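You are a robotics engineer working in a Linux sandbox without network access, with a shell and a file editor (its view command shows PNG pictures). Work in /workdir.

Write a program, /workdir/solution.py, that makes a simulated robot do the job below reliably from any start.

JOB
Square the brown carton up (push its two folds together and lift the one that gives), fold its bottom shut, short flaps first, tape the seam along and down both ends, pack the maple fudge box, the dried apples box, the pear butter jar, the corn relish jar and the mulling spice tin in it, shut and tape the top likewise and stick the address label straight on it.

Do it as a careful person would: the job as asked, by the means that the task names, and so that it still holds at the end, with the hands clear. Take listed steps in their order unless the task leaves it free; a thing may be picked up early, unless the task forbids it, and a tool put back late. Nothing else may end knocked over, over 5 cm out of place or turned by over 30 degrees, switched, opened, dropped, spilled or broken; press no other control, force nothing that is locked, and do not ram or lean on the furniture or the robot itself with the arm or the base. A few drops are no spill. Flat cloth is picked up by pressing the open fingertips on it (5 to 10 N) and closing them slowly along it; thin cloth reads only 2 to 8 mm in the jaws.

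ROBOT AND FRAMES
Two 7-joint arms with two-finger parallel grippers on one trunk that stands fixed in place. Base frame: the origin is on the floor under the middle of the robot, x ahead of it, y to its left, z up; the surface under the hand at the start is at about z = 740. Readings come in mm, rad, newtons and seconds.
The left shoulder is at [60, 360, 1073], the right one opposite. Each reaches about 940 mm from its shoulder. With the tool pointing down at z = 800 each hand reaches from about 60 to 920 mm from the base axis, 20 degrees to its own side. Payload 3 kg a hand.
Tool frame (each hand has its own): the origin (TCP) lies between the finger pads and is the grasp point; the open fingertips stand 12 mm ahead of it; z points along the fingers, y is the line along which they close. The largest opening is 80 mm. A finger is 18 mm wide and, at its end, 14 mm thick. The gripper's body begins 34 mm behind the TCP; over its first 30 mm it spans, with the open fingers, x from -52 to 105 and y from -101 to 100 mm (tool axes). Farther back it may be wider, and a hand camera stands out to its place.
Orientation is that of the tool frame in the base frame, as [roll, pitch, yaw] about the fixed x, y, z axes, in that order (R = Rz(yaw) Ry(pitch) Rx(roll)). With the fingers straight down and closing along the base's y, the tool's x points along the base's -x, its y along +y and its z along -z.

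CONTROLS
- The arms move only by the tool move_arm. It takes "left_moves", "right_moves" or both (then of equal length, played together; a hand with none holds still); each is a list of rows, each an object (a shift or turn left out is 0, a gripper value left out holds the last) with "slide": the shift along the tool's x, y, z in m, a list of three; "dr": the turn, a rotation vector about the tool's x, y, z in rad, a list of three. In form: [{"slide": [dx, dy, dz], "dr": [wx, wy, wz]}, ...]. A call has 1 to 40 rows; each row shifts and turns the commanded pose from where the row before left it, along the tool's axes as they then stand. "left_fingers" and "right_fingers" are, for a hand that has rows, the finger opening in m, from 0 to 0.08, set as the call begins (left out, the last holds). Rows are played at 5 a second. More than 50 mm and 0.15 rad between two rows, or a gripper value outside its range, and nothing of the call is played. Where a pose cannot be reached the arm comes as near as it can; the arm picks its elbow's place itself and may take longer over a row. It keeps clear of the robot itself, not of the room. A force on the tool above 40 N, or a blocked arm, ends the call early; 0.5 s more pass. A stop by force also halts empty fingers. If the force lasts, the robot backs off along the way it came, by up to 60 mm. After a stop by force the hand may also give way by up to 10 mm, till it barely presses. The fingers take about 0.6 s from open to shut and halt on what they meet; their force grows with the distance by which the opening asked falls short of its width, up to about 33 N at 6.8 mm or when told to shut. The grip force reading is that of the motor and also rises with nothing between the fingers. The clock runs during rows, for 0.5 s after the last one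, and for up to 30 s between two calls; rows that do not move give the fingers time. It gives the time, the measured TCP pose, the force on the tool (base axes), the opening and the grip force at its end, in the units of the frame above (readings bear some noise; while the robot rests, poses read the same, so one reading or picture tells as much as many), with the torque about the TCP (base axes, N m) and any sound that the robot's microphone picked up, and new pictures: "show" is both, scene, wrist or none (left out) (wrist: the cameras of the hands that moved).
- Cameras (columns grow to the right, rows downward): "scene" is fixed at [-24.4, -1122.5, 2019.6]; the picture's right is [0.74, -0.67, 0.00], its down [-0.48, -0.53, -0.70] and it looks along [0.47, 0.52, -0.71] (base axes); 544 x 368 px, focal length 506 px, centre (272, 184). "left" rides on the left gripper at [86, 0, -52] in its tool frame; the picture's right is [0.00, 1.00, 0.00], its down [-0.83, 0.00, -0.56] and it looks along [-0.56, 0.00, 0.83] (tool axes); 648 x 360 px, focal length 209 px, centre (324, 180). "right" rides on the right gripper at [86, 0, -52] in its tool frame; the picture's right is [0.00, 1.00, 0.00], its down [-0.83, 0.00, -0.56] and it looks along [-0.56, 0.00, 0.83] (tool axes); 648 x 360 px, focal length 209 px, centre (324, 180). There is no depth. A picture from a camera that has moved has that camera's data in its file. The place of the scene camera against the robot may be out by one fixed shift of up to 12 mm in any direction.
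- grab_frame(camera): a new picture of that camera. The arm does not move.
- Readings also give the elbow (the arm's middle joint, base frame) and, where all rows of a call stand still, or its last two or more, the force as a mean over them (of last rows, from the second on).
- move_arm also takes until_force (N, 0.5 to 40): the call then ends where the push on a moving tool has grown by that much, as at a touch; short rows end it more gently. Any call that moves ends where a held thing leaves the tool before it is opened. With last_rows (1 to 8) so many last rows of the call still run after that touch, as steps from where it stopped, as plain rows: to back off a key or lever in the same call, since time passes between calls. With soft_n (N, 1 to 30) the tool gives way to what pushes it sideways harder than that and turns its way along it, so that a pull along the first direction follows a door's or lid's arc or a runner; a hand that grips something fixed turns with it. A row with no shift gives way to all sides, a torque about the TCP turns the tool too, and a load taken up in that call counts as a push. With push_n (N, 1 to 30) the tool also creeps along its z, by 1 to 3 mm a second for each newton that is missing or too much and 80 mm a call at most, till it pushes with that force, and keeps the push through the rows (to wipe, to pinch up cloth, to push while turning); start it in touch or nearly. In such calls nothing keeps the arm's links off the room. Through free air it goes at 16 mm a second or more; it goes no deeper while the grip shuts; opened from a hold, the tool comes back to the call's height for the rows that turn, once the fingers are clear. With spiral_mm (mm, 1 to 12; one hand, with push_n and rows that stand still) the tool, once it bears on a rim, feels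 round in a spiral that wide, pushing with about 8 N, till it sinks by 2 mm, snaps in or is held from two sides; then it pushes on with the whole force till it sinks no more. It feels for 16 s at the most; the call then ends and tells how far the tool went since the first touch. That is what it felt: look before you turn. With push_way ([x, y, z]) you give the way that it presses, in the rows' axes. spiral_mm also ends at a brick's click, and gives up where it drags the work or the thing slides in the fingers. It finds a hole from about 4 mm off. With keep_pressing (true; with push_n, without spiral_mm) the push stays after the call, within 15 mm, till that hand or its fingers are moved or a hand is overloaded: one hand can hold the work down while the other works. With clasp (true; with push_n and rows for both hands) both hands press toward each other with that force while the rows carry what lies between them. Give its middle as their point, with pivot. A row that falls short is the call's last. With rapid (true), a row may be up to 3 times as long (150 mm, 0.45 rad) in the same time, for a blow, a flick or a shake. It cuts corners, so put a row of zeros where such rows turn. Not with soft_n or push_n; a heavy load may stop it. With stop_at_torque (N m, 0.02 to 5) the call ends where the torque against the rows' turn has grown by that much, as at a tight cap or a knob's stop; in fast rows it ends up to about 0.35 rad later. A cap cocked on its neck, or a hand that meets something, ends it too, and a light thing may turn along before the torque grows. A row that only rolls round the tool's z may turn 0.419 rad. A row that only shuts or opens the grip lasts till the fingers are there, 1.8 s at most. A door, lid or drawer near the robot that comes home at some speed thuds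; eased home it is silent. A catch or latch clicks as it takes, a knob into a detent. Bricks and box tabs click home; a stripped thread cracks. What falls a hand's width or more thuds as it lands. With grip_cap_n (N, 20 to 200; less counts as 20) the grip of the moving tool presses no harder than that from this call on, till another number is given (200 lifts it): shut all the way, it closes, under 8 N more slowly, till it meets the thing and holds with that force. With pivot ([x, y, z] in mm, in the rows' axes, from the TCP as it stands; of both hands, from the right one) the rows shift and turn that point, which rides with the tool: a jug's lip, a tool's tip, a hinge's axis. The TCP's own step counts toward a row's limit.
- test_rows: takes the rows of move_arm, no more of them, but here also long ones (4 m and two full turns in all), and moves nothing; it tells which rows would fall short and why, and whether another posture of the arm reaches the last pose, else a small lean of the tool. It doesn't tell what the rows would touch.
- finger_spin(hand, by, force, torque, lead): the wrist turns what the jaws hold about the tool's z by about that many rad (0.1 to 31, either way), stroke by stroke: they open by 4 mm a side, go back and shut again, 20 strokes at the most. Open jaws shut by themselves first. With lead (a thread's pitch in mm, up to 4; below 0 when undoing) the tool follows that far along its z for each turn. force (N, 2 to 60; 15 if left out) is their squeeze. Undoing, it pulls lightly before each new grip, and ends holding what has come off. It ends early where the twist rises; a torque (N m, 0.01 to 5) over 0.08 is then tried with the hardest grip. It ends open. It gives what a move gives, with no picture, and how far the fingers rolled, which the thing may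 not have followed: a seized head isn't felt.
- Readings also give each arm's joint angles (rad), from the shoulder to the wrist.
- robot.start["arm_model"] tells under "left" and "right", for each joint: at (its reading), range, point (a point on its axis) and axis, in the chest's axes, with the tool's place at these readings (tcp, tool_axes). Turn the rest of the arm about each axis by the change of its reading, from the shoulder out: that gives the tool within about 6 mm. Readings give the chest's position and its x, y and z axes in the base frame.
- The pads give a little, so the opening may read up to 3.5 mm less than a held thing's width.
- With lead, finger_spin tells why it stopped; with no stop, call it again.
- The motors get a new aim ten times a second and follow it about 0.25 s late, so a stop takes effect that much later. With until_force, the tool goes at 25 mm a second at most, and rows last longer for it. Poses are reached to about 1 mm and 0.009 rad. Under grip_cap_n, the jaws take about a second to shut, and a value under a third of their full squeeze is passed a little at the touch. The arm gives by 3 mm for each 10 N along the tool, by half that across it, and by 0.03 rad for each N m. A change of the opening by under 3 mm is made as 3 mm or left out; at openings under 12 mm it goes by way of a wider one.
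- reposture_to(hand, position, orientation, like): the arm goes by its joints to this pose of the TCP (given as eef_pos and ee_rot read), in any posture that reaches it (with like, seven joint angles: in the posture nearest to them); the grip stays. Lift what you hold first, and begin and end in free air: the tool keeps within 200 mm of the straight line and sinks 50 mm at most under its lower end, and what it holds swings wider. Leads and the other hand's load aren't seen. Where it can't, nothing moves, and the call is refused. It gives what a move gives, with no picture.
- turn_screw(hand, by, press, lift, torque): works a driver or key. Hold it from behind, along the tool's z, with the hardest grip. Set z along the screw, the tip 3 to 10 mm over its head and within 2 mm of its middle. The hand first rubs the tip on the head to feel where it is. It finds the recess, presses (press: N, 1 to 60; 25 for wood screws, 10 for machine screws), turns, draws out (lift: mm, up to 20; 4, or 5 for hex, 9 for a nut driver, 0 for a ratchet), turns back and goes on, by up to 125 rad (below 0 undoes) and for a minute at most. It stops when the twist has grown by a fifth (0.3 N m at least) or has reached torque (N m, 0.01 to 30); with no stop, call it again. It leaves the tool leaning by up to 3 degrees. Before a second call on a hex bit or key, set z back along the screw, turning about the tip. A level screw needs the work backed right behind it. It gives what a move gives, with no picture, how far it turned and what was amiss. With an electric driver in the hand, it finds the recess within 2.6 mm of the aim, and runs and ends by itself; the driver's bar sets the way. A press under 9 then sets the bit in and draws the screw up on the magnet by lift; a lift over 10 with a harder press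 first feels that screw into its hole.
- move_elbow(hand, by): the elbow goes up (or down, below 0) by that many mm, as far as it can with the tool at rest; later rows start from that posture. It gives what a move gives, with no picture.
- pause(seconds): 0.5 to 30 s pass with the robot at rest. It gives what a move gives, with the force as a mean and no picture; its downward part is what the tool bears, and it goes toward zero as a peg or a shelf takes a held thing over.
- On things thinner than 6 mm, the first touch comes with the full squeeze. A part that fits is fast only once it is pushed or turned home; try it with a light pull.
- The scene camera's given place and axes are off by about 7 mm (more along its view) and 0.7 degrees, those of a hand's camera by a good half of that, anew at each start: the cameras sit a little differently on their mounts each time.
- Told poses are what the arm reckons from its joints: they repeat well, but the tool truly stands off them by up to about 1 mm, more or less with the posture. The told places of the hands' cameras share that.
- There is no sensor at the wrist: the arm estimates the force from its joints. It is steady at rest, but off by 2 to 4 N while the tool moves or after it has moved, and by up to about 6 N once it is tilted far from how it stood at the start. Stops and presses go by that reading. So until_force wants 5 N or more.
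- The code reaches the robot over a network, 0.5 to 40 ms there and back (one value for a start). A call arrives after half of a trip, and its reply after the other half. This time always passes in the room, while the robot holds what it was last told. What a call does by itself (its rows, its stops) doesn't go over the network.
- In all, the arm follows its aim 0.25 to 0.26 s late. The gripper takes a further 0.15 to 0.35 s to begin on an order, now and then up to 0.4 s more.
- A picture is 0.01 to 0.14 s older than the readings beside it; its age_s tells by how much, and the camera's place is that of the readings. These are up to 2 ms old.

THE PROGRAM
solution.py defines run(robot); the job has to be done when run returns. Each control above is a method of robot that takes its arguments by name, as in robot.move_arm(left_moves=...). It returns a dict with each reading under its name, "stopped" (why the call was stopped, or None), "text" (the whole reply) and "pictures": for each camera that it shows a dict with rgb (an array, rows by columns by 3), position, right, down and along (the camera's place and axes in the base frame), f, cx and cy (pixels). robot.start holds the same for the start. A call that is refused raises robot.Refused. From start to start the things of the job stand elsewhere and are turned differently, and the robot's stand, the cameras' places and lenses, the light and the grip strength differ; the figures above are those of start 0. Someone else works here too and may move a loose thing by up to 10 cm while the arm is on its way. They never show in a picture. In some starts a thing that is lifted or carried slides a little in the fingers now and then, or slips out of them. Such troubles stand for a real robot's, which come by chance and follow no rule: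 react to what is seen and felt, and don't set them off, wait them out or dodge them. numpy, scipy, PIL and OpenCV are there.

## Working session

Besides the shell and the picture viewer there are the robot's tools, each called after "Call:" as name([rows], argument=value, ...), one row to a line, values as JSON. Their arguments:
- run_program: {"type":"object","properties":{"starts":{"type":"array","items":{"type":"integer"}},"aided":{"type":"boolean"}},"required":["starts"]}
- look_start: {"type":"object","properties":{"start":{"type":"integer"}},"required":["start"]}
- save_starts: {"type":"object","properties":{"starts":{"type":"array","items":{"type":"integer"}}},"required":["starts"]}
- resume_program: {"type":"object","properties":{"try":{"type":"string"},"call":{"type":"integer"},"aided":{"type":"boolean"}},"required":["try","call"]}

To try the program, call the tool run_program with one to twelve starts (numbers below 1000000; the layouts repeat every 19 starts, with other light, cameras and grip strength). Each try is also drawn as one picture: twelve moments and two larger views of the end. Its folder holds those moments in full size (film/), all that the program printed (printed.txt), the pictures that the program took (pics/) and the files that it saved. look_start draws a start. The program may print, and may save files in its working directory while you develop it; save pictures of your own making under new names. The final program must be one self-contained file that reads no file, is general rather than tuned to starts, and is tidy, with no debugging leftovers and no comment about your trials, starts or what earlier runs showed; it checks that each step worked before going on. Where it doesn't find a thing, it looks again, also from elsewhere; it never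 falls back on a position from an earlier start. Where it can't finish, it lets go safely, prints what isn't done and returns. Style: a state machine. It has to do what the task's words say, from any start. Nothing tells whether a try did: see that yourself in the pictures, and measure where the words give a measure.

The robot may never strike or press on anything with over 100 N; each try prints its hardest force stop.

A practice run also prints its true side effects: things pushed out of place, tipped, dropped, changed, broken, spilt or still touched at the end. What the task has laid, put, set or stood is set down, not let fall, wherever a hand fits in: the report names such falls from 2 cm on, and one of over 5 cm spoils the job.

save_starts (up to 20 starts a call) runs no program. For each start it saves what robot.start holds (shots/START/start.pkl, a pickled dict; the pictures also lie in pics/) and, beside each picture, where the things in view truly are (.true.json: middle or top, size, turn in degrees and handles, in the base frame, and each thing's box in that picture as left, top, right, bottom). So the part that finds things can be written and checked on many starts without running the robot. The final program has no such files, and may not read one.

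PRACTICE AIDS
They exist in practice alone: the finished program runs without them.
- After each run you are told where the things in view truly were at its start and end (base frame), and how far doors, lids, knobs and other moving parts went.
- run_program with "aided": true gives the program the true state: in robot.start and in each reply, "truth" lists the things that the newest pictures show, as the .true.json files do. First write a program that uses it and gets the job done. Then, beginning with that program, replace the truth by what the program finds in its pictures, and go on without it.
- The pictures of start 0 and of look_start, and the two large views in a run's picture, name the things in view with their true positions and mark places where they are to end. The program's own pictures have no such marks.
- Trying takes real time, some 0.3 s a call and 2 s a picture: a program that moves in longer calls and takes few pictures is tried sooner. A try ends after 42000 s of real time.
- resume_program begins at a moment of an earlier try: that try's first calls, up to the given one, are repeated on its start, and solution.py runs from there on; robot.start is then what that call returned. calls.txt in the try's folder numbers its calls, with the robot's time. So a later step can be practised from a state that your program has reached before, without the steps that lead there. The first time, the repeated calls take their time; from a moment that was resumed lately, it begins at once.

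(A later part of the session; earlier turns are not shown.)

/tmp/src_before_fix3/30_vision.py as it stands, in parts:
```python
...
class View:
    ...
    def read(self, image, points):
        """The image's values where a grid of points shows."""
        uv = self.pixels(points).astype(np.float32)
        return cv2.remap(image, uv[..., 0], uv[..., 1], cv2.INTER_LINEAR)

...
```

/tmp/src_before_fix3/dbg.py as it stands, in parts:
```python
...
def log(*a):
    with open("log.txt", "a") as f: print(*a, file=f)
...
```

Call:
run_program(starts=[64,71,72,73,74,75], aided=true)

```text
start 64: the program ran to its end; ended at 1154 s after 500 calls; force stops 0; side effects: maple fudge box was let fall 4 cm into its place; dried apples box was let fall 3 cm into its place; pear butter jar was let fall 3 cm into its place; corn relish jar was let fall 3 cm into its place; mulling spice tin was let fall 3 cm into its place; picture: runs/105_start64/film.png
truly, at the start (base frame, mm): brown carton middle [758.0, -255.0, 742.0], turned -84.0 degrees; maple fudge box middle [615.0, -12.0, 758.0], turned 16.0 degrees; brown carton inside top [708.0, -260.0, 818.0], turned -84.0 degrees; dried apples box middle [661.0, 214.0, 762.0], turned 147.0 degrees; pear butter jar middle [694.0, 93.0, 763.0], turned 100.0 degrees; corn relish jar middle [594.0, -111.0, 763.0], turned 107.0 degrees; mulling spice tin middle [829.0, -97.0, 760.0], turned -82.0 degrees; address label middle [835.0, 30.0, 815.0], turned -90.0 degrees; brown carton left bottom flap middle [665.0, -235.0, 748.0], turned to 0.0 degrees (shut 90.0, open 0.0); brown carton front bottom flap middle [664.0, -265.0, 742.0], turned to 0.0 degrees (shut 90.0, open 0.0); brown carton back bottom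 flap middle [680.0, -414.0, 751.0], turned to 0.0 degrees (shut 90.0, open 0.0); brown carton right bottom flap middle [687.0, -444.0, 744.0], turned to -0.0 degrees (shut 90.0, open 0.0); label feeder middle [861.0, 30.0, 777.0], turned -90.0 degrees; brown carton left wall middle [755.0, -225.0, 748.0], turned to 2.0 degrees (shut 90.0, open 0.0); brown carton back wall middle [773.0, -404.0, 751.0], turned to 178.0 degrees (shut 90.0, open 0.0); brown carton right wall middle [777.0, -434.0, 744.0], turned to 2.0 degrees (shut 90.0, open 0.0)
truly, at the end (base frame, mm): brown carton middle [615.0, -237.0, 797.0], turned 149.0 degrees; address label middle [670.0, -147.0, 855.0], turned -122.0 degrees; brown carton front top flap middle [635.0, -204.0, 853.0], turned to 90.2 degrees (shut 90.0, open 0.0); brown carton left top flap middle [710.0, -206.0, 849.0], turned to 89.9 degrees (shut 90.0, open 0.0); red tape gun middle [757.0, -624.0, 769.0], turned 8.0 degrees; brown carton right top flap middle [593.0, -133.0, 849.0], turned to 89.9 degrees (shut 90.0, open 0.0); brown carton left wall middle [744.0, -224.0, 797.0], turned to 87.5 degrees (shut 90.0, open 0.0); brown carton back top flap middle [669.0, -135.0, 853.0], turned to 90.2 degrees (shut 90.0, open 0.0)
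truly, parts that move: brown carton left bottom flap turns from 90 (shut) to 0 (open) degrees: 0 at the start, 0 to 113.1 on the way, 89.7 at the end; brown carton front bottom flap turns from 90 (shut) to 0 (open) degrees: 0 at the start, -3.2 to 90.1 on the way, 90 at the end; brown carton back bottom flap turns from 90 (shut) to 0 (open) degrees: 0 at the start, -0.3 to 90.3 on the way, 90 at the end; brown carton right bottom flap turns from 90 (shut) to 0 (open) degrees: -0 at the start, -0 to 114 on the way, 89.7 at the end; brown carton left wall turns from 90 (shut) to 0 (open) degrees: 2 at the start, 2 to 135 on the way, 87.5 at the end; brown carton back wall turns from 90 (shut) to 0 (open) degrees: 178 at the start, 45 to 178 on the way, 92.5 at the end; brown carton right wall turns from 90 (shut) to 0 (open) degrees: 2 at the start, 2 to 135 on the way, 87.5 at the end; brown carton right top flap turns from 90 (shut) to 0 (open) degrees: -0 at the start, -0 to 114.9 on the way, 89.9 at the end
The parcel is done.
ended #500 t=1154

start 71: the program ran to its end; ended at 1354 s after 614 calls; force stops 0; side effects: maple fudge box was let fall 3 cm into its place; dried apples box was let fall 3 cm into its place; pear butter jar was let fall 2 cm into its place; corn relish jar was let fall 3 cm into its place; picture: runs/105_start71/film.png
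truly, at the start (base frame, mm): brown carton middle [706.0, -227.0, 742.0], turned -79.0 degrees; maple fudge box middle [736.0, -46.0, 758.0], turned -180.0 degrees; brown carton inside top [657.0, -236.0, 818.0], turned -79.0 degrees; dried apples box middle [758.0, 136.0, 762.0], turned -95.0 degrees; pear butter jar middle [633.0, -54.0, 763.0], turned -66.0 degrees; corn relish jar middle [665.0, 90.0, 763.0], turned -112.0 degrees; mulling spice tin middle [759.0, 239.0, 760.0], turned 146.0 degrees; address label middle [842.0, -8.0, 815.0], turned -89.0 degrees; brown carton back bottom flap middle [643.0, -392.0, 751.0], turned to 0.0 degrees (shut 90.0, open 0.0); brown carton front bottom flap middle [614.0, -245.0, 742.0], turned to 0.0 degrees (shut 90.0, open 0.0); brown carton left bottom flap middle [612.0, -214.0, 748.0], turned to 0.0 degrees (shut 90.0, open 0.0); brown carton right bottom flap middle [652.0, -421.0, 744.0], turned to -0.0 degrees (shut 90.0, open 0.0); brown carton back wall middle [735.0, -374.0, 751.0], turned to 178.0 degrees (shut 90.0, open 0.0); brown carton left wall middle [700.0, -197.0, 748.0], turned to 2.0 degrees (shut 90.0, open 0.0); brown carton right wall middle [741.0, -404.0, 744.0], turned to 2.0 degrees (shut 90.0, open 0.0); label feeder middle [868.0, -8.0, 777.0], turned -89.0 degrees
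truly, at the end (base frame, mm): brown carton middle [719.0, -260.0, 797.0], turned 176.0 degrees; address label middle [727.0, -155.0, 855.0], turned -94.0 degrees; brown carton front top flap middle [722.0, -222.0, 853.0], turned to 90.1 degrees (shut 90.0, open 0.0); brown carton right top flap middle [653.0, -177.0, 849.0], turned to 89.8 degrees (shut 90.0, open 0.0); brown carton right wall middle [615.0, -175.0, 797.0], turned to 87.6 degrees (shut 90.0, open 0.0); brown carton back top flap middle [721.0, -144.0, 853.0], turned to 90.1 degrees (shut 90.0, open 0.0); brown carton left top flap middle [790.0, -189.0, 849.0], turned to 89.8 degrees (shut 90.0, open 0.0)
truly, parts that move: brown carton back bottom flap turns from 90 (shut) to 0 (open) degrees: 0 at the start, -0.4 to 90.3 on the way, 90 at the end; brown carton front bottom flap turns from 90 (shut) to 0 (open) degrees: 0 at the start, -3.6 to 90.3 on the way, 90 at the end; brown carton left bottom flap turns from 90 (shut) to 0 (open) degrees: 0 at the start, 0 to 114.6 on the way, 89.7 at the end; brown carton right bottom flap turns from 90 (shut) to 0 (open) degrees: -0 at the start, -0.7 to 110.2 on the way, 89.7 at the end; brown carton back wall turns from 90 (shut) to 0 (open) degrees: 178 at the start, 45 to 178 on the way, 92.4 at the end; brown carton left wall turns from 90 (shut) to 0 (open) degrees: 2 at the start, 2 to 135 on the way, 87.6 at the end; brown carton right wall turns from 90 (shut) to 0 (open) degrees: 2 at the start, 2 to 135 on the way, 87.6 at the end; brown carton back top flap turns from 90 (shut) to 0 (open) degrees: 0 at the start, -151 to 90.3 on the way, 90.1 at the end
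pack: the pear butter jar does not go in
The parcel is done.
ended #614 t=1354

start 72: the program ran to its end; ended at 1207 s after 528 calls; force stops 0; side effects: maple fudge box was let fall 4 cm into its place; pear butter jar was let fall 3 cm into its place; corn relish jar was let fall 3 cm into its place; mulling spice tin was let fall 5 cm into its place; picture: runs/105_start72/film.png
truly, at the start (base frame, mm): brown carton middle [700.0, -202.0, 742.0], turned -105.0 degrees; maple fudge box middle [879.0, -28.0, 758.0], turned 4.0 degrees; brown carton inside top [652.0, -189.0, 818.0], turned -105.0 degrees; dried apples box middle [697.0, 153.0, 762.0], turned 17.0 degrees; pear butter jar middle [778.0, -34.0, 763.0], turned 6.0 degrees; corn relish jar middle [718.0, 60.0, 763.0], turned -10.0 degrees; mulling spice tin middle [582.0, 203.0, 760.0], turned 22.0 degrees; address label middle [833.0, 79.0, 815.0], turned -91.0 degrees; brown carton back bottom flap middle [571.0, -322.0, 751.0], turned to 0.0 degrees (shut 90.0, open 0.0); brown carton right bottom flap middle [567.0, -352.0, 744.0], turned to -0.0 degrees (shut 90.0, open 0.0); brown carton back wall middle [661.0, -347.0, 751.0], turned to 178.0 degrees (shut 90.0, open 0.0); brown carton right wall middle [654.0, -376.0, 744.0], turned to 2.0 degrees (shut 90.0, open 0.0); brown carton front bottom flap middle [610.0, -177.0, 742.0], turned to 0.0 degrees (shut 90.0, open 0.0); brown carton left bottom flap middle [621.0, -149.0, 748.0], turned to 0.0 degrees (shut 90.0, open 0.0); label feeder middle [859.0, 78.0, 777.0], turned -91.0 degrees; brown carton left wall middle [708.0, -173.0, 748.0], turned to 2.0 degrees (shut 90.0, open 0.0)
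truly, at the end (base frame, mm): brown carton middle [612.0, -239.0, 797.0], turned 145.0 degrees; address label middle [672.0, -155.0, 855.0], turned -126.0 degrees; brown carton front top flap middle [634.0, -208.0, 853.0], turned to 90.2 degrees (shut 90.0, open 0.0); brown carton left top flap middle [709.0, -215.0, 849.0], turned to 89.8 degrees (shut 90.0, open 0.0); red tape gun middle [753.0, -592.0, 769.0], turned 23.0 degrees; brown carton right top flap middle [599.0, -134.0, 849.0], turned to 89.8 degrees (shut 90.0, open 0.0); brown carton left wall middle [742.0, -236.0, 797.0], turned to 87.6 degrees (shut 90.0, open 0.0); brown carton back top flap middle [674.0, -141.0, 853.0], turned to 90.2 degrees (shut 90.0, open 0.0)
truly, parts that move: brown carton back bottom flap turns from 90 (shut) to 0 (open) degrees: 0 at the start, -0.4 to 90.3 on the way, 90 at the end; brown carton right bottom flap turns from 90 (shut) to 0 (open) degrees: -0 at the start, -0 to 114.5 on the way, 89.7 at the end; brown carton back wall turns from 90 (shut) to 0 (open) degrees: 178 at the start, 45 to 178 on the way, 92.4 at the end; brown carton right wall turns from 90 (shut) to 0 (open) degrees: 2 at the start, 2 to 135 on the way, 87.6 at the end; brown carton front bottom flap turns from 90 (shut) to 0 (open) degrees: 0 at the start, -3.6 to 90 on the way, 90 at the end; brown carton left bottom flap turns from 90 (shut) to 0 (open) degrees: 0 at the start, 0 to 113.4 on the way, 89.7 at the end; brown carton left wall turns from 90 (shut) to 0 (open) degrees: 2 at the start, 2 to 91 on the way, 87.6 at the end; brown carton back top flap turns from 90 (shut) to 0 (open) degrees: 0 at the start, -150.5 to 90.3 on the way, 90.2 at the end
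The parcel is done.
ended #528 t=1208

start 73: the program ran to its end; ended at 1109 s after 490 calls; force stops 1, the hardest at 40 N; side effects: maple fudge box was let fall 4 cm into its place; dried apples box was let fall 3 cm into its place; pear butter jar was let fall 2 cm into its place; corn relish jar was let fall 2 cm into its place; mulling spice tin was let fall 4 cm into its place; picture: runs/105_start73/film.png
truly, at the start (base frame, mm): brown carton middle [715.0, -249.0, 742.0], turned -85.0 degrees; maple fudge box middle [731.0, -58.0, 758.0], turned -43.0 degrees; brown carton inside top [665.0, -253.0, 818.0], turned -85.0 degrees; dried apples box middle [721.0, 144.0, 762.0], turned 166.0 degrees; pear butter jar middle [638.0, -46.0, 763.0], turned 72.0 degrees; corn relish jar middle [648.0, 56.0, 763.0], turned 67.0 degrees; mulling spice tin middle [742.0, 244.0, 760.0], turned 120.0 degrees; address label middle [868.0, 23.0, 815.0], turned -123.0 degrees; brown carton left bottom flap middle [622.0, -226.0, 748.0], turned to 0.0 degrees (shut 90.0, open 0.0); brown carton front bottom flap middle [621.0, -257.0, 742.0], turned to 0.0 degrees (shut 90.0, open 0.0); brown carton back bottom flap middle [634.0, -406.0, 751.0], turned to 0.0 degrees (shut 90.0, open 0.0); brown carton right bottom flap middle [641.0, -436.0, 744.0], turned to -0.0 degrees (shut 90.0, open 0.0); brown carton left wall middle [712.0, -219.0, 748.0], turned to 2.0 degrees (shut 90.0, open 0.0); label feeder middle [890.0, 9.0, 777.0], turned -123.0 degrees; brown carton back wall middle [728.0, -398.0, 751.0], turned to 178.0 degrees (shut 90.0, open 0.0); brown carton right wall middle [730.0, -428.0, 744.0], turned to 2.0 degrees (shut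 90.0, open 0.0)
truly, at the end (base frame, mm): brown carton middle [609.0, -239.0, 797.0], turned 145.0 degrees; address label middle [671.0, -156.0, 855.0], turned -126.0 degrees; brown carton front top flap middle [631.0, -208.0, 853.0], turned to 89.9 degrees (shut 90.0, open 0.0); brown carton left top flap middle [706.0, -215.0, 849.0], turned to 89.8 degrees (shut 90.0, open 0.0); brown carton right top flap middle [595.0, -134.0, 849.0], turned to 89.8 degrees (shut 90.0, open 0.0); brown carton left wall middle [738.0, -235.0, 797.0], turned to 87.6 degrees (shut 90.0, open 0.0); brown carton back top flap middle [670.0, -141.0, 853.0], turned to 90.1 degrees (shut 90.0, open 0.0); red tape gun middle [814.0, -598.0, 769.0], turned -3.0 degrees
truly, parts that move: brown carton left bottom flap turns from 90 (shut) to 0 (open) degrees: 0 at the start, 0 to 113.3 on the way, 89.7 at the end; brown carton front bottom flap turns from 90 (shut) to 0 (open) degrees: 0 at the start, -3.6 to 90.2 on the way, 90 at the end; brown carton back bottom flap turns from 90 (shut) to 0 (open) degrees: 0 at the start, -0.4 to 90.3 on the way, 90 at the end; brown carton right bottom flap turns from 90 (shut) to 0 (open) degrees: -0 at the start, -0 to 114.2 on the way, 89.7 at the end; brown carton left wall turns from 90 (shut) to 0 (open) degrees: 2 at the start, 2 to 135 on the way, 87.6 at the end; brown carton back wall turns from 90 (shut) to 0 (open) degrees: 178 at the start, 45 to 178 on the way, 92.4 at the end; brown carton right wall turns from 90 (shut) to 0 (open) degrees: 2 at the start, 2 to 135 on the way, 87.6 at the end; brown carton back top flap turns from 90 (shut) to 0 (open) degrees: 0 at the start, -151.7 to 90.3 on the way, 90.1 at the end
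The parcel is done.
ended #490 t=1109

start 74: the program ran to its end; ended at 1167 s after 510 calls; force stops 0; side effects: maple fudge box was let fall 4 cm into its place; dried apples box was let fall 3 cm into its place; pear butter jar was let fall 4 cm into its place; corn relish jar was let fall 3 cm into its place; mulling spice tin was let fall 4 cm into its place; picture: runs/105_start74/film.png
truly, at the start (base frame, mm): brown carton middle [726.0, -178.0, 742.0], turned -98.0 degrees; maple fudge box middle [774.0, 85.0, 758.0], turned -73.0 degrees; brown carton inside top [677.0, -171.0, 818.0], turned -98.0 degrees; dried apples box middle [811.0, 252.0, 762.0], turned 46.0 degrees; pear butter jar middle [875.0, -26.0, 763.0], turned -108.0 degrees; corn relish jar middle [679.0, 27.0, 763.0], turned -169.0 degrees; mulling spice tin middle [652.0, 203.0, 760.0], turned 61.0 degrees; address label middle [885.0, 80.0, 815.0], turned -90.0 degrees; brown carton back bottom flap middle [612.0, -314.0, 751.0], turned to 0.0 degrees (shut 90.0, open 0.0); brown carton right bottom flap middle [612.0, -344.0, 744.0], turned to -0.0 degrees (shut 90.0, open 0.0); brown carton front bottom flap middle [633.0, -165.0, 742.0], turned to 0.0 degrees (shut 90.0, open 0.0); brown carton left bottom flap middle [641.0, -136.0, 748.0], turned to 0.0 degrees (shut 90.0, open 0.0); brown carton back wall middle [705.0, -327.0, 751.0], turned to 178.0 degrees (shut 90.0, open 0.0); brown carton right wall middle [701.0, -357.0, 744.0], turned to 2.0 degrees (shut 90.0, open 0.0); brown carton left wall middle [730.0, -149.0, 748.0], turned to 2.0 degrees (shut 90.0, open 0.0)
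truly, at the end (base frame, mm): brown carton middle [668.0, -201.0, 797.0], turned 144.0 degrees; address label middle [731.0, -118.0, 855.0], turned -126.0 degrees; brown carton front top flap middle [691.0, -170.0, 853.0], turned to 90.0 degrees (shut 90.0, open 0.0); red tape gun middle [771.0, -597.0, 769.0], turned 9.0 degrees; brown carton left top flap middle [766.0, -179.0, 849.0], turned to 89.8 degrees (shut 90.0, open 0.0)
truly, parts that move: brown carton back bottom flap turns from 90 (shut) to 0 (open) degrees: 0 at the start, -0.5 to 90.3 on the way, 90 at the end; brown carton right bottom flap turns from 90 (shut) to 0 (open) degrees: -0 at the start, -0 to 114.1 on the way, 89.7 at the end; brown carton front bottom flap turns from 90 (shut) to 0 (open) degrees: 0 at the start, -3.6 to 90.1 on the way, 90 at the end; brown carton left bottom flap turns from 90 (shut) to 0 (open) degrees: 0 at the start, 0 to 113.1 on the way, 89.7 at the end; brown carton back wall turns from 90 (shut) to 0 (open) degrees: 178 at the start, 45 to 178 on the way, 92.4 at the end; brown carton right wall turns from 90 (shut) to 0 (open) degrees: 2 at the start, 2 to 135 on the way, 87.6 at the end; brown carton left wall turns from 90 (shut) to 0 (open) degrees: 2 at the start, 2 to 135 on the way, 87.6 at the end; brown carton right top flap turns from 90 (shut) to 0 (open) degrees: -0 at the start, -0 to 112.7 on the way, 89.8 at the end
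The parcel is done.
ended #510 t=1167

start 75: the program ran to its end; ended at 1120 s after 482 calls; force stops 0; side effects: maple fudge box was let fall 4 cm into its place; dried apples box was let fall 3 cm into its place; pear butter jar was let fall 3 cm into its place; corn relish jar was let fall 3 cm into its place; mulling spice tin was let fall 4 cm into its place; picture: runs/105_start75/film.png
truly, at the start (base frame, mm): brown carton middle [669.0, -227.0, 742.0], turned -74.0 degrees; maple fudge box middle [606.0, -9.0, 758.0], turned -4.0 degrees; brown carton inside top [621.0, -241.0, 818.0], turned -74.0 degrees; dried apples box middle [826.0, 224.0, 762.0], turned 146.0 degrees; pear butter jar middle [737.0, 107.0, 763.0], turned 10.0 degrees; corn relish jar middle [703.0, -8.0, 763.0], turned -21.0 degrees; mulling spice tin middle [705.0, 229.0, 760.0], turned -98.0 degrees; address label middle [845.0, 4.0, 815.0], turned -105.0 degrees; brown carton left bottom flap middle [574.0, -223.0, 748.0], turned to 0.0 degrees (shut 90.0, open 0.0); label feeder middle [870.0, -3.0, 777.0], turned -105.0 degrees; brown carton front bottom flap middle [579.0, -253.0, 742.0], turned to 0.0 degrees (shut 90.0, open 0.0); brown carton left wall middle [661.0, -198.0, 748.0], turned to 2.0 degrees (shut 90.0, open 0.0); brown carton back bottom flap middle [620.0, -397.0, 751.0], turned to 0.0 degrees (shut 90.0, open 0.0); brown carton right bottom flap middle [632.0, -425.0, 744.0], turned to -0.0 degrees (shut 90.0, open 0.0); brown carton back wall middle [710.0, -372.0, 751.0], turned to 178.0 degrees (shut 90.0, open 0.0); brown carton left top flap middle [748.0, -174.0, 748.0], turned to 0.0 degrees (shut 90.0, open 0.0)
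truly, at the end (base frame, mm): brown carton middle [616.0, -238.0, 797.0], turned 140.0 degrees; address label middle [682.0, -159.0, 855.0], turned -130.0 degrees; brown carton front top flap middle [640.0, -209.0, 853.0], turned to 90.2 degrees (shut 90.0, open 0.0); brown carton left top flap middle [714.0, -222.0, 849.0], turned to 89.9 degrees (shut 90.0, open 0.0); brown carton left wall middle [745.0, -245.0, 797.0], turned to 87.6 degrees (shut 90.0, open 0.0); brown carton right top flap middle [610.0, -132.0, 849.0], turned to 89.9 degrees (shut 90.0, open 0.0); brown carton back top flap middle [684.0, -145.0, 853.0], turned to 90.2 degrees (shut 90.0, open 0.0); red tape gun middle [825.0, -586.0, 769.0], turned 8.0 degrees
truly, parts that move: brown carton left bottom flap turns from 90 (shut) to 0 (open) degrees: 0 at the start, 0 to 114.1 on the way, 89.7 at the end; brown carton front bottom flap turns from 90 (shut) to 0 (open) degrees: 0 at the start, -3.6 to 90.2 on the way, 90 at the end; brown carton left wall turns from 90 (shut) to 0 (open) degrees: 2 at the start, 2 to 135 on the way, 87.6 at the end; brown carton back bottom flap turns from 90 (shut) to 0 (open) degrees: 0 at the start, -0.6 to 90.3 on the way, 90 at the end; brown carton right bottom flap turns from 90 (shut) to 0 (open) degrees: -0 at the start, -0 to 112.7 on the way, 89.7 at the end; brown carton back wall turns from 90 (shut) to 0 (open) degrees: 178 at the start, 45 to 178 on the way, 92.4 at the end; brown carton left top flap turns from 90 (shut) to 0 (open) degrees: 0 at the start, 0 to 112.7 on the way, 89.9 at the end; brown carton right wall turns from 90 (shut) to 0 (open) degrees: 2 at the start, 2 to 135 on the way, 87.6 at the end
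The parcel is done.
ended #482 t=1120
```

```bash
cd /workdir; cat > /tmp/rel.py <<'E'
import re,sys,glob
for d in sys.argv[1:]:
    L=open(d+'/log.txt').read().split('\n'); out=d.split('/')[-1]; st=''
    for i,l in enumerate(L):
        if l.startswith('=='): st=l.split()[1]
        if st=='pack' and 'see_good' in l: name=l.split()[2]
        if st=='pack' and 'see_carton' in l:
            try:
                f=lambda x:re.search(r'L\[ *\d+ +-?\d+ +(\d+)\].*?F\[(.*?)\] w([\d.]+)',x).groups()
                a,b=f(L[i+3]),f(L[i+4]); out+=' | %s z%s F%d w%s%s'%(name[:3],a[0],float(a[1].split()[2]),a[2],'!' if 'stopped' in L[i+3] else '')
            except Exception as e: out+=' | ?'
    print(out)
E
python3 /tmp/rel.py runs/105* runs/104_start{43,60,68,69}; grep -n "stopped" runs/105_start73/log.txt | cut -c1-200
```

```text
105_start64 | map z827 F1 w46.1 | dri z826 F4 w48.4 | pea z826 F0 w44.9 | cor z825 F1 w45.1 | mul z825 F0 w52.5
105_start71 | map z827 F0 w45.9 | dri z826 F0 w48.5 | ? | pea z826 F0 w44.8 | cor z825 F1 w45.1 | mul z825 F1 w52.9
105_start72 | map z825 F1 w46.2 | dri z826 F2 w48.6 | pea z826 F1 w44.8 | cor z825 F1 w45.1 | mul z834 F0 w52.8!
105_start73 | map z826 F0 w46.2 | dri z825 F1 w48.7 | pea z825 F1 w44.8 | cor z827 F1 w45.1 | mul z825 F0 w53.2
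105_start74 | map z827 F2 w46.4 | dri z826 F1 w48.6 | pea z837 F0 w44.8! | cor z826 F0 w44.8 | mul z825 F2 w52.4
105_start75 | map z827 F0 w46.4 | dri z826 F0 w48.3 | pea z825 F1 w45.0 | cor z827 F-1 w45.0 | mul z826 F-1 w52.6
104_start43 | map z826 F0 w45.9 | dri z826 F2 w48.4 | pea z826 F0 w44.9 | cor z827 F1 w44.9 | mul z825 F3 w52.6
104_start60 | map z826 F0 w45.9 | dri z826 F0 w47.7 | pea z827 F-1 w44.8 | cor z826 F0 w45.0 | mul z826 F0 w53.3
104_start68 | map z826 F1 w45.6 | dri z826 F1 w48.4 | pea z826 F1 w45.1 | cor z825 F0 w45.1 | mul z824 F0 w52.4
104_start69 | map z827 F-1 w46.2 | dri z826 F0 w48.5 | pea z825 F0 w45.0 | cor z825 F1 w44.8 | mul z825 F1 w53.2
56:  #52 t=111 L[586 306 771] e[1.3 1.  6.6] F[-0.7  0.9  0.5] w47.6 stopped in row 7 (left hand): the force on the tool passed its limit at 40 N (the readings are from after the stop); the commanded 
107:  #96 t=232 L[ 589 -145  994] e[ 1.8 -0.2  2.7] F[-0.6  0.9  0.4] w3.4 stopped in row 9 (left hand): the force on the tool changed by as much as was asked; the commanded pose now lies on the row's
```

```bash
cd /workdir && wc -l src/*.py && grep -n "def pack" -A 130 src/70_job.py | head -260
```

```text
   162 src/10_geom.py
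   322 src/30_vision.py
   313 src/40_things.py
   196 src/45_body.py
   246 src/50_plan.py
   524 src/60_skills.py
   659 src/70_job.py
   115 src/dbg.py
  2537 total
513:    def pack(self):
514-        """Puts the next good into the carton."""
515-        carton, body = self.carton, self.body
516-        good = next((good for good in self.layout.goods if not good.packed), None)
517-        if good is None:
518-            self.done.add("pack the goods")
519-            return "top_short"
520-        if not within(carton.frame, self.layout.pack_site, 25, 8):
521-            self.carry_by_flap(FAR_END, self.layout.pack_site)
522-            return "pack"
523-        grasp = self.layout.packing_grasp(good, self.carton_room())
524-        if grasp is None:
525-            self.make_ready([good])
526-            return "pack"
527-        self.travel({RIGHT: self.beside()}, fingers={RIGHT: 80})
528-        if not self.take(LEFT, good, grasp):
529-            return "pack"
530-        x, y, pitch = SLOTS[good.name]
531-        facing = FAR_END if x > 0 else NEAR_END
532-        lowest = 82 + abs(pitch) / 4
533-        entry = carton.on_flap(LEFT_SIDE, carton.upper[LEFT_SIDE], FLAP)[2] - TABLE + 12 + good.shape.height
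534-
535-        def carried(x, y, height):
536-            pose = grasp_pose(good, carton.frame @ Pose((x, y, 0)), grasp._replace(yaw=carton.inward(facing)))
537-            return pose.raised(TABLE + height)
538-
539-        def over_slot(height):
540-            outward = np.interp(height, (lowest, lowest + 14), (0, 6)) if y < 0 else 0
541-            return carried(x, y - outward, height)
542-
543-        spots = (carton.frame.at(along, across, 0) for across in (-225, -260, -295) for along in (-10, 25, -45))
544-        self.carry_low(LEFT, [body.aim[LEFT].moved(spot - good.frame.p) for spot in spots], (25,))
545-        from_x, from_y, _ = carton.frame.inv() @ body.aim[LEFT].p
546-        body.travel({LEFT: carried((from_x + x) / 2 if from_y < -150 else from_x, min(from_y, -150), entry)},
547-                    TABLE + entry, step=30)
548-        body.go(LEFT, carried(x, -135, entry), over_slot(entry), step=30)
549-        require(self.see_carton(self.eyes.look(*HANDS, hidden=self.load(LEFT))), "the carton has been moved")
550-        body.go(LEFT, over_slot(entry), step=20)
551-        body.settle(LEFT)
552-        require(body.go(LEFT, over_slot(lowest + 26), step=5, until_force=8), "the %s does not go in" % good.name)
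553-        body.go(LEFT, over_slot(lowest + 14), over_slot(lowest), step=3, until_force=15)
554-        self.release(LEFT, 4)
555-        good.packed = True
556-        body.go(LEFT, body.aim[LEFT].raised(TABLE + 125), step=10)
557-        body.go(LEFT, body.aim[LEFT].raised(self.free_height))
558-        return "pack"
559-
560-    def top_short(self):
561-        """Folds both short flaps down at once from above, so far that they stay low."""
562-        carton, body = self.carton, self.body
563-
564-        def pushing(angle, radius):
565-            return {LEFT: self.on_flap(NEAR_END, angle, radius, 28),
566-                    RIGHT: self.on_flap(FAR_END, angle, radius, np.interp(angle, (-15, 20), (-4, 4)))}
567-
568-        self.watch(dict.fromkeys(SIDES.values(), (-110, -40)))
569-        if not self.approach(pushing(-10, 115), dict.fromkeys(HANDS, 50)):
570-            return "top_short"
571-        body.together([pushing(-10, 115), pushing(-14, 60)], step=15)
572-        body.together([pushing(*key) for key in ((0, 58), (20, 56), (45, 50), (70, 42), (90, 34),
573-                                                 (105, 30), (120, 30))], step=6)
574-        body.together([pushing(*key) for key in ((90, 28), (40, 40), (-10, 80), (-15, 130))], step=15)
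575-        carton.upper[FAR_END] = carton.upper[NEAR_END] = 55
576-        self.watch(dict.fromkeys(ENDS.values(), (0, 90)))
577-        require(min(carton.upper[end] for end in ENDS.values()) > SHORT_FLAPS_SET, "a short flap has not stayed down")
578-        return "long_flaps"
579-
580-    # ---- the label
581-
582-    def label(self):
583-        """Peels the label off its feeder and lays it on the carton, along the seam."""
584-        layout, carton, body = self.layout, self.carton, self.body
585-        lane = [part for key in ((-8, LABEL_HIGH + 18), (11, LABEL_HIGH))
586-                for part in hand_solids(20, nip(layout.label, *key))]
587-        if clearance(lane, self.carton_room()) < 10:
588-            return "shift_carton"
589-        self.travel({LEFT: nip(layout.label, -50, LABEL_HIGH + 90, 45), RIGHT: self.beside()},
590-                    fingers={LEFT: 80, RIGHT: 80})
591-        if not self.see_label(self.eyes.look(*HANDS)):
592-            return "label"
593-        sheet = layout.label.moved(EZ * LABEL_HIGH)
594-        body.go(LEFT, nip(sheet, -20, 45), step=20, opening=20)
595-        body.go(LEFT, nip(sheet, -8, 18), nip(sheet, 11, 0), step=5)
596-        body.grip(LEFT, 0)
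597-        peeled = [nip(sheet, 23 + run - (11 + run) / 2, (11 + run) * 0.866) for run in (30, 60, 95)]
598-        body.go(LEFT, *peeled, nip(sheet, 40, 130), step=4)
599-        self.see_carton(self.eyes.look(RIGHT))
600-        place = carton.frame @ level(LABEL_LONG / 2, LABEL_Y, carton.top, 180)
601-        body.go(LEFT, nip(sheet, 40, 160), nip(place, 42, 120), step=20, swing=4)
602-        body.settle(LEFT)
603-        body.go(LEFT, *(nip(place, *key) for key in ((42, 70), (38, 60), (28, 45), (20, 28), (15, 18))), step=4)
604-        body.grip(LEFT, 8)
605-        self.resume = "wipe"
606-        body.go(LEFT, nip(place, -10, 20), step=4)
607-        body.go(LEFT, nip(place, -40, 60), step=8)
608-        body.go(LEFT, self.on_top(NEAR_END, 70, LABEL_Y, 70, 30))
609-        return "wipe"
610-
611-    def shift_carton(self):
612-        """Draws the shut carton out of the way of the hand that takes the label."""
613-        carton, body, layout = self.carton, self.body, self.layout
614-        lane = hand_solids(20, nip(layout.label, -8, LABEL_HIGH + 18))
615-        sites = [level(layout.front + 110, y, TABLE, 180) for y in range(-100, -400, -15)]
616-        self.stand_by(LEFT)
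617-        if self.approach({RIGHT: self.on_top(NEAR_END, 0, 0, 70)}, {RIGHT: 80}):
618-            body.go(RIGHT, self.on_top(NEAR_END, 0, 0, 8), step=20)
619-            body.go(RIGHT, self.on_top(NEAR_END, 0, 0, -6), step=4)
620-            self.draw_along(RIGHT, max(sites, key=lambda site: clearance(lane, carton.solids(site), 35.0)))
621-            body.shift(RIGHT, EZ * 65, step=15)
622-            self.watch()
623-        return "label"
624-
625-    def wipe(self):
626-        """Holds the carton, presses the label down from its middle to both ends, and checks how it lies."""
627-        carton, body = self.carton, self.body
628-
629-        def finger(x, height):
630-            return self.on_top(NEAR_END, x, LABEL_Y, height, 30)
631-
632-        def holding(height):
633-            return self.on_top(RIGHT_SIDE, 0, 66, height, 65)
634-
635-        body.travel({LEFT: finger(0, 30), RIGHT: holding(15)}, TABLE + carton.top + 80, fingers={LEFT: 0, RIGHT: 60})
636-        body.go(RIGHT, holding(-6), step=4)
637-        for opening in (0, 26, 48):
638-            body.grip(LEFT, opening)
639-            for end in (-1, 1):
640-                body.go(LEFT, finger(0, 8), finger(0, -3), finger(end * 60, -3), step=5)
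641-                body.go(LEFT, finger(end * 60, 14), finger(0, 14), step=20)
642-        body.together([{LEFT: finger(0, 80), RIGHT: holding(60)}], step=15)
643-        sheet = carton.find_label(self.watch())
```

```bash
cd /workdir && cat src/45_body.py && python3 /tmp/rel.py runs/105* && grep -n "SLOTS\|PACK_DEPTH" -A3 src/50_plan.py | head -60
```

```text
# ---------------------------------------------------------------- the robot

REST = {LEFT: Pose((520, 330, 1060), down(0)), RIGHT: Pose((540, -480, 1060), down(0))}
REST_JOINTS = np.radians([0, 0, 0, 130, 0, 50, 0])
MIDDLE_YAW = {LEFT: -75.0, RIGHT: 50.0}
YAW_RANGE = 150.0


class Trouble(Exception):
    """A step did not work as planned."""


def rows_through(poses):
    """The rows that take a tool from the first of these poses through the others."""
    steps = [a.inv() @ b for a, b in zip(poses, poses[1:])]
    return [{"slide": (step.p / 1000).tolist(), "dr": Rotation.from_matrix(step.R).as_rotvec().tolist()}
            for step in steps]


class Body:
    """The two arms, moved along poses given in the base frame."""

    def __init__(self, robot):
        self.robot = robot
        self.state = robot.start
        self.aim = {hand: self.pose(hand) for hand in HANDS}
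        self.sounds = collections.Counter()
        chest = Pose(robot.start["chest position"])
        self.chain = {hand: Chain(robot.start["arm_model"][hand], chest) for hand in HANDS}

    def pose(self, hand):
        R = Rotation.from_euler("xyz", self.state[hand + "_ee_rot"]).as_matrix()
        return Pose(self.state[hand + "_eef_pos"], R)

    def force(self, hand):
        return np.array(self.state[hand + "_contact_force"])

    def width(self, hand):
        return self.state[hand + "_width"]

    def squeezes(self, hand):
        return self.state[hand + "_grasp_force"] > 8

    def joints(self, hand):
        return np.array(self.state[hand + "_joint angles"])

    def reaches(self, hand, pose, spare=0.0):
        """Whether a hand reaches a pose with so many mm to spare."""
        if abs(wrap(look_yaw(pose) - MIDDLE_YAW[hand])) > YAW_RANGE:
            return False
        chain = self.chain[hand]
        return chain.solve(pose.moved(unit(pose.p - chain.points[1]) * spare), REST_JOINTS) is not None

    def can_go(self, hand, *poses):
        """Asks the robot whether a hand could go through these poses from where it is."""
        answer = self.robot.test_rows(**{hand + "_moves": rows_through([self.aim[hand], *poses])})
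        return "fall short" not in answer["text"]

    def solids(self, hand):
        """The gripper, then the wrist and the forearm."""
        tool = self.pose(hand)
        points = self.chain[hand].forward(self.joints(hand))[1]
        forearm = points[3] - points[5]
        return hand_solids(self.width(hand), tool) + [
            drum(0, 0, 55, -270, -100, tool),
            drum(0, 0, 70, -70, np.linalg.norm(forearm), Pose(points[5], axes(forearm, EZ)))]

    def settle(self, *hands):
        """In free air, takes the measured poses as the commanded ones."""
        for hand in hands:
            self.aim[hand] = self.pose(hand)

    def play(self, tracks, fingers=None, **options):
        """Plays one pose a row for each hand; gives False if a touch that was asked for ended it."""
        count = len(next(iter(tracks.values())))
        for first in range(0, count, 40):
            call = dict(options)
            for hand, poses in tracks.items():
                stretch = poses[first:first + 40]
                call[hand + "_moves"] = rows_through([self.aim[hand], *stretch])
                self.aim[hand] = stretch[-1]
                if fingers and hand in fingers and first == 0:
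                    call[hand + "_fingers"] = fingers[hand] / 1000
            self.state = self.robot.move_arm(**call)
            for line in re.findall("^heard.*", self.state["text"], re.MULTILINE):
                self.sounds.update(re.findall("[a-z]+", line))
            short = "short by" in self.state["text"]
            if short or self.state["stopped"]:
                self.settle(*tracks)
                if short or "until_force" not in options:
                    raise Trouble("a move was cut short: %s" % (self.state["stopped"] or "out of reach"))
                return False
        return True

    def follow(self, paths, step=40.0, swing=8.0, **options):
        """Moves hands through equally many waypoints, by step mm and swing degrees a row at most."""
        tracks = {hand: [] for hand in paths}
        last = {hand: self.aim[hand] for hand in paths}
        for waypoints in zip(*paths.values()):
            gaps = [last[hand].gap(pose) for hand, pose in zip(paths, waypoints)]
            rows = max(1, *(math.ceil(max(mm / step, deg / swing) - 1e-6) for mm, deg in gaps))
            for hand, pose in zip(paths, waypoints):
                tracks[hand] += [last[hand].toward(pose, (i + 1) / rows) for i in range(rows)]
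                last[hand] = pose
        return self.play(tracks, **options)

    def together(self, keys, **options):
        """Moves both hands through a list of {hand: pose}."""
        return self.follow({hand: [key[hand] for key in keys] for hand in HANDS}, **options)

    def go(self, hand, *poses, opening=None, **options):
        fingers = None if opening is None else {hand: opening}
        return self.follow({hand: poses}, fingers=fingers, **options)

    def shift(self, hand, by, **options):
        return self.go(hand, self.aim[hand].moved(by), **options)

    def travel(self, poses, height, **options):
        """Takes one or both hands up to a height, over, and slowly down to these poses."""
        rows = max(1, *(math.ceil((height - pose.p[2]) / 13) for pose in poses.values()))
        paths = {}
        for hand, pose in poses.items():
            first, last = (end.raised(max(end.p[2], height)) for end in (self.aim[hand], pose))
            paths[hand] = [first, halfway(hand, first, last)] + [last.toward(pose, i / rows) for i in range(rows + 1)]
        self.follow(paths, **options)
        self.settle(*poses)

    def rest(self, hand, pose=None, like=REST_JOINTS):
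        """Goes by the joints, through free air, to a pose in the usual posture or in one like another."""
        pose = pose or REST[hand]
        solved = self.chain[hand].solve(pose, like)
        self.state = self.robot.reposture_to(
            hand=hand, position=pose.p.tolist(), like=(like if solved is None else solved).tolist(),
            orientation=Rotation.from_matrix(pose.R).as_euler("xyz").tolist())
        self.settle(hand)

    def wait(self, seconds):
        self.state = self.robot.pause(seconds=seconds)

    def grip(self, hand, opening, **options):
        """Sets the opening with the hand at rest, and gives the width that results."""
        self.play({hand: [self.aim[hand]] * 3}, {hand: opening}, **options)
        return self.width(hand)


def look_yaw(pose):
    """The yaw that a hand faces, as down() takes it."""
    return yaw_of(pose.R[:, 1]) - 90


def halfway(hand, first, last):
    """The pose between two others, the wrist turning the way it can."""
    a, b = (wrap(look_yaw(end) - MIDDLE_YAW[hand]) for end in (first, last))
    return first.swung(first.p, EZ, (b - a) / 2).toward(last.swung(last.p, EZ, (a - b) / 2), 0.5)


class Eyes:
    """The hands' cameras, corrected for their mounts and their colour casts."""

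    def __init__(self, body):
        self.body = body
        self.mount = {hand: Pose() for hand in HANDS}
        self.gain = {hand: np.ones(3) for hand in HANDS}

    def shoot(self, hand):
        picture = self.body.robot.grab_frame(camera=hand)["pictures"][hand]
        other = RIGHT if hand == LEFT else LEFT
        return hand, picture, self.body.solids(hand)[:8] + self.body.solids(other)

    def develop(self, shot):
        hand, picture, robot_parts = shot
        view = View(picture, self.mount[hand], self.gain[hand])
        view.cover(robot_parts)
        return view

    def look(self, *hands, hidden=()):
        views = [self.develop(self.shoot(hand)) for hand in hands]
        for view in views:
            view.cover(hidden)
        return views

    def calibrate(self, shots, tools):
        """Takes shots of the table, each with its tool pose and opening; tells whether it worked."""
        views = [self.develop(shot) for shot in shots]
        mounts = find_mounts([(shot[0], view, *tool) for shot, view, tool in zip(shots, views, tools)])
        if mounts is None:
            return False
        grid = table_grid(np.arange(600, 900, 6), np.arange(-600, 280, 6), TABLE)
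        for hand in HANDS:
            wood = np.vstack([view.read(view.rgb, grid)[view.read(view.free, grid) > 0]
                              for shot, view in zip(shots, views) if shot[0] == hand])
            self.mount[hand] = self.mount[hand] @ mounts[hand]
            self.gain[hand] = self.gain[hand] * WOOD / np.median(wood, 0)
        return True
105_start64 | map z827 F1 w46.1 | dri z826 F4 w48.4 | pea z826 F0 w44.9 | cor z825 F1 w45.1 | mul z825 F0 w52.5
105_start71 | map z827 F0 w45.9 | dri z826 F0 w48.5 | ? | pea z826 F0 w44.8 | cor z825 F1 w45.1 | mul z825 F1 w52.9
105_start72 | map z825 F1 w46.2 | dri z826 F2 w48.6 | pea z826 F1 w44.8 | cor z825 F1 w45.1 | mul z834 F0 w52.8!
105_start73 | map z826 F0 w46.2 | dri z825 F1 w48.7 | pea z825 F1 w44.8 | cor z827 F1 w45.1 | mul z825 F0 w53.2
105_start74 | map z827 F2 w46.4 | dri z826 F1 w48.6 | pea z837 F0 w44.8! | cor z826 F0 w44.8 | mul z825 F2 w52.4
105_start75 | map z827 F0 w46.4 | dri z826 F0 w48.3 | pea z825 F1 w45.0 | cor z827 F-1 w45.0 | mul z826 F-1 w52.6
8:PACK_DEPTH = 10.0
9-SPARE_OPENING = 15.0
10-
11-
--
113:SLOTS = {"maple fudge box": (-56, 24, 14), "dried apples box": (59, 23, 12),
114-         "pear butter jar": (-62, -25, 14), "corn relish jar": (62, -25, 14),
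115-         "mulling spice tin": (-1, -21, -10)}
116-
--
126:        self.goods = sorted(goods, key=lambda good: list(SLOTS).index(good.name))
127-        feeder = feeder_solids(label)
128-        self.flat_site = choose_site(flat_room, feeder, self.front + 131 - OVERHANG - np.arange(0, 25, 8),
129-                                     np.arange(-125, -200, -10), [-90])
--
160:                          [SLOTS[good.name][2]], [0], [PACK_DEPTH])
161-
162-    def is_ready(self, good):
163-        """Whether a good is out of the way and can be packed from where it stands."""
```

```bash
cd /workdir && cat /tmp/rel.py; ls runs | tail -20; cat runs/105_start72/printed.txt | tail -20
```

```text
import re,sys,glob
for d in sys.argv[1:]:
    L=open(d+'/log.txt').read().split('\n'); out=d.split('/')[-1]; st=''
    for i,l in enumerate(L):
        if l.startswith('=='): st=l.split()[1]
        if st=='pack' and 'see_good' in l: name=l.split()[2]
        if st=='pack' and 'see_carton' in l:
            try:
                f=lambda x:re.search(r'L\[ *\d+ +-?\d+ +(\d+)\].*?F\[(.*?)\] w([\d.]+)',x).groups()
                a,b=f(L[i+3]),f(L[i+4]); out+=' | %s z%s F%d w%s%s'%(name[:3],a[0],float(a[1].split()[2]),a[2],'!' if 'stopped' in L[i+3] else '')
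            except Exception as e: out+=' | ?'
    print(out)
099_start43
100_start38
100_start43
100_start46
100_start9
101_start43
102_start43
103_start43
104_start43
104_start60
104_start64
104_start68
104_start69
104_start71
105_start64
105_start71
105_start72
105_start73
105_start74
105_start75
The parcel is done.
ended #528 t=1208
```

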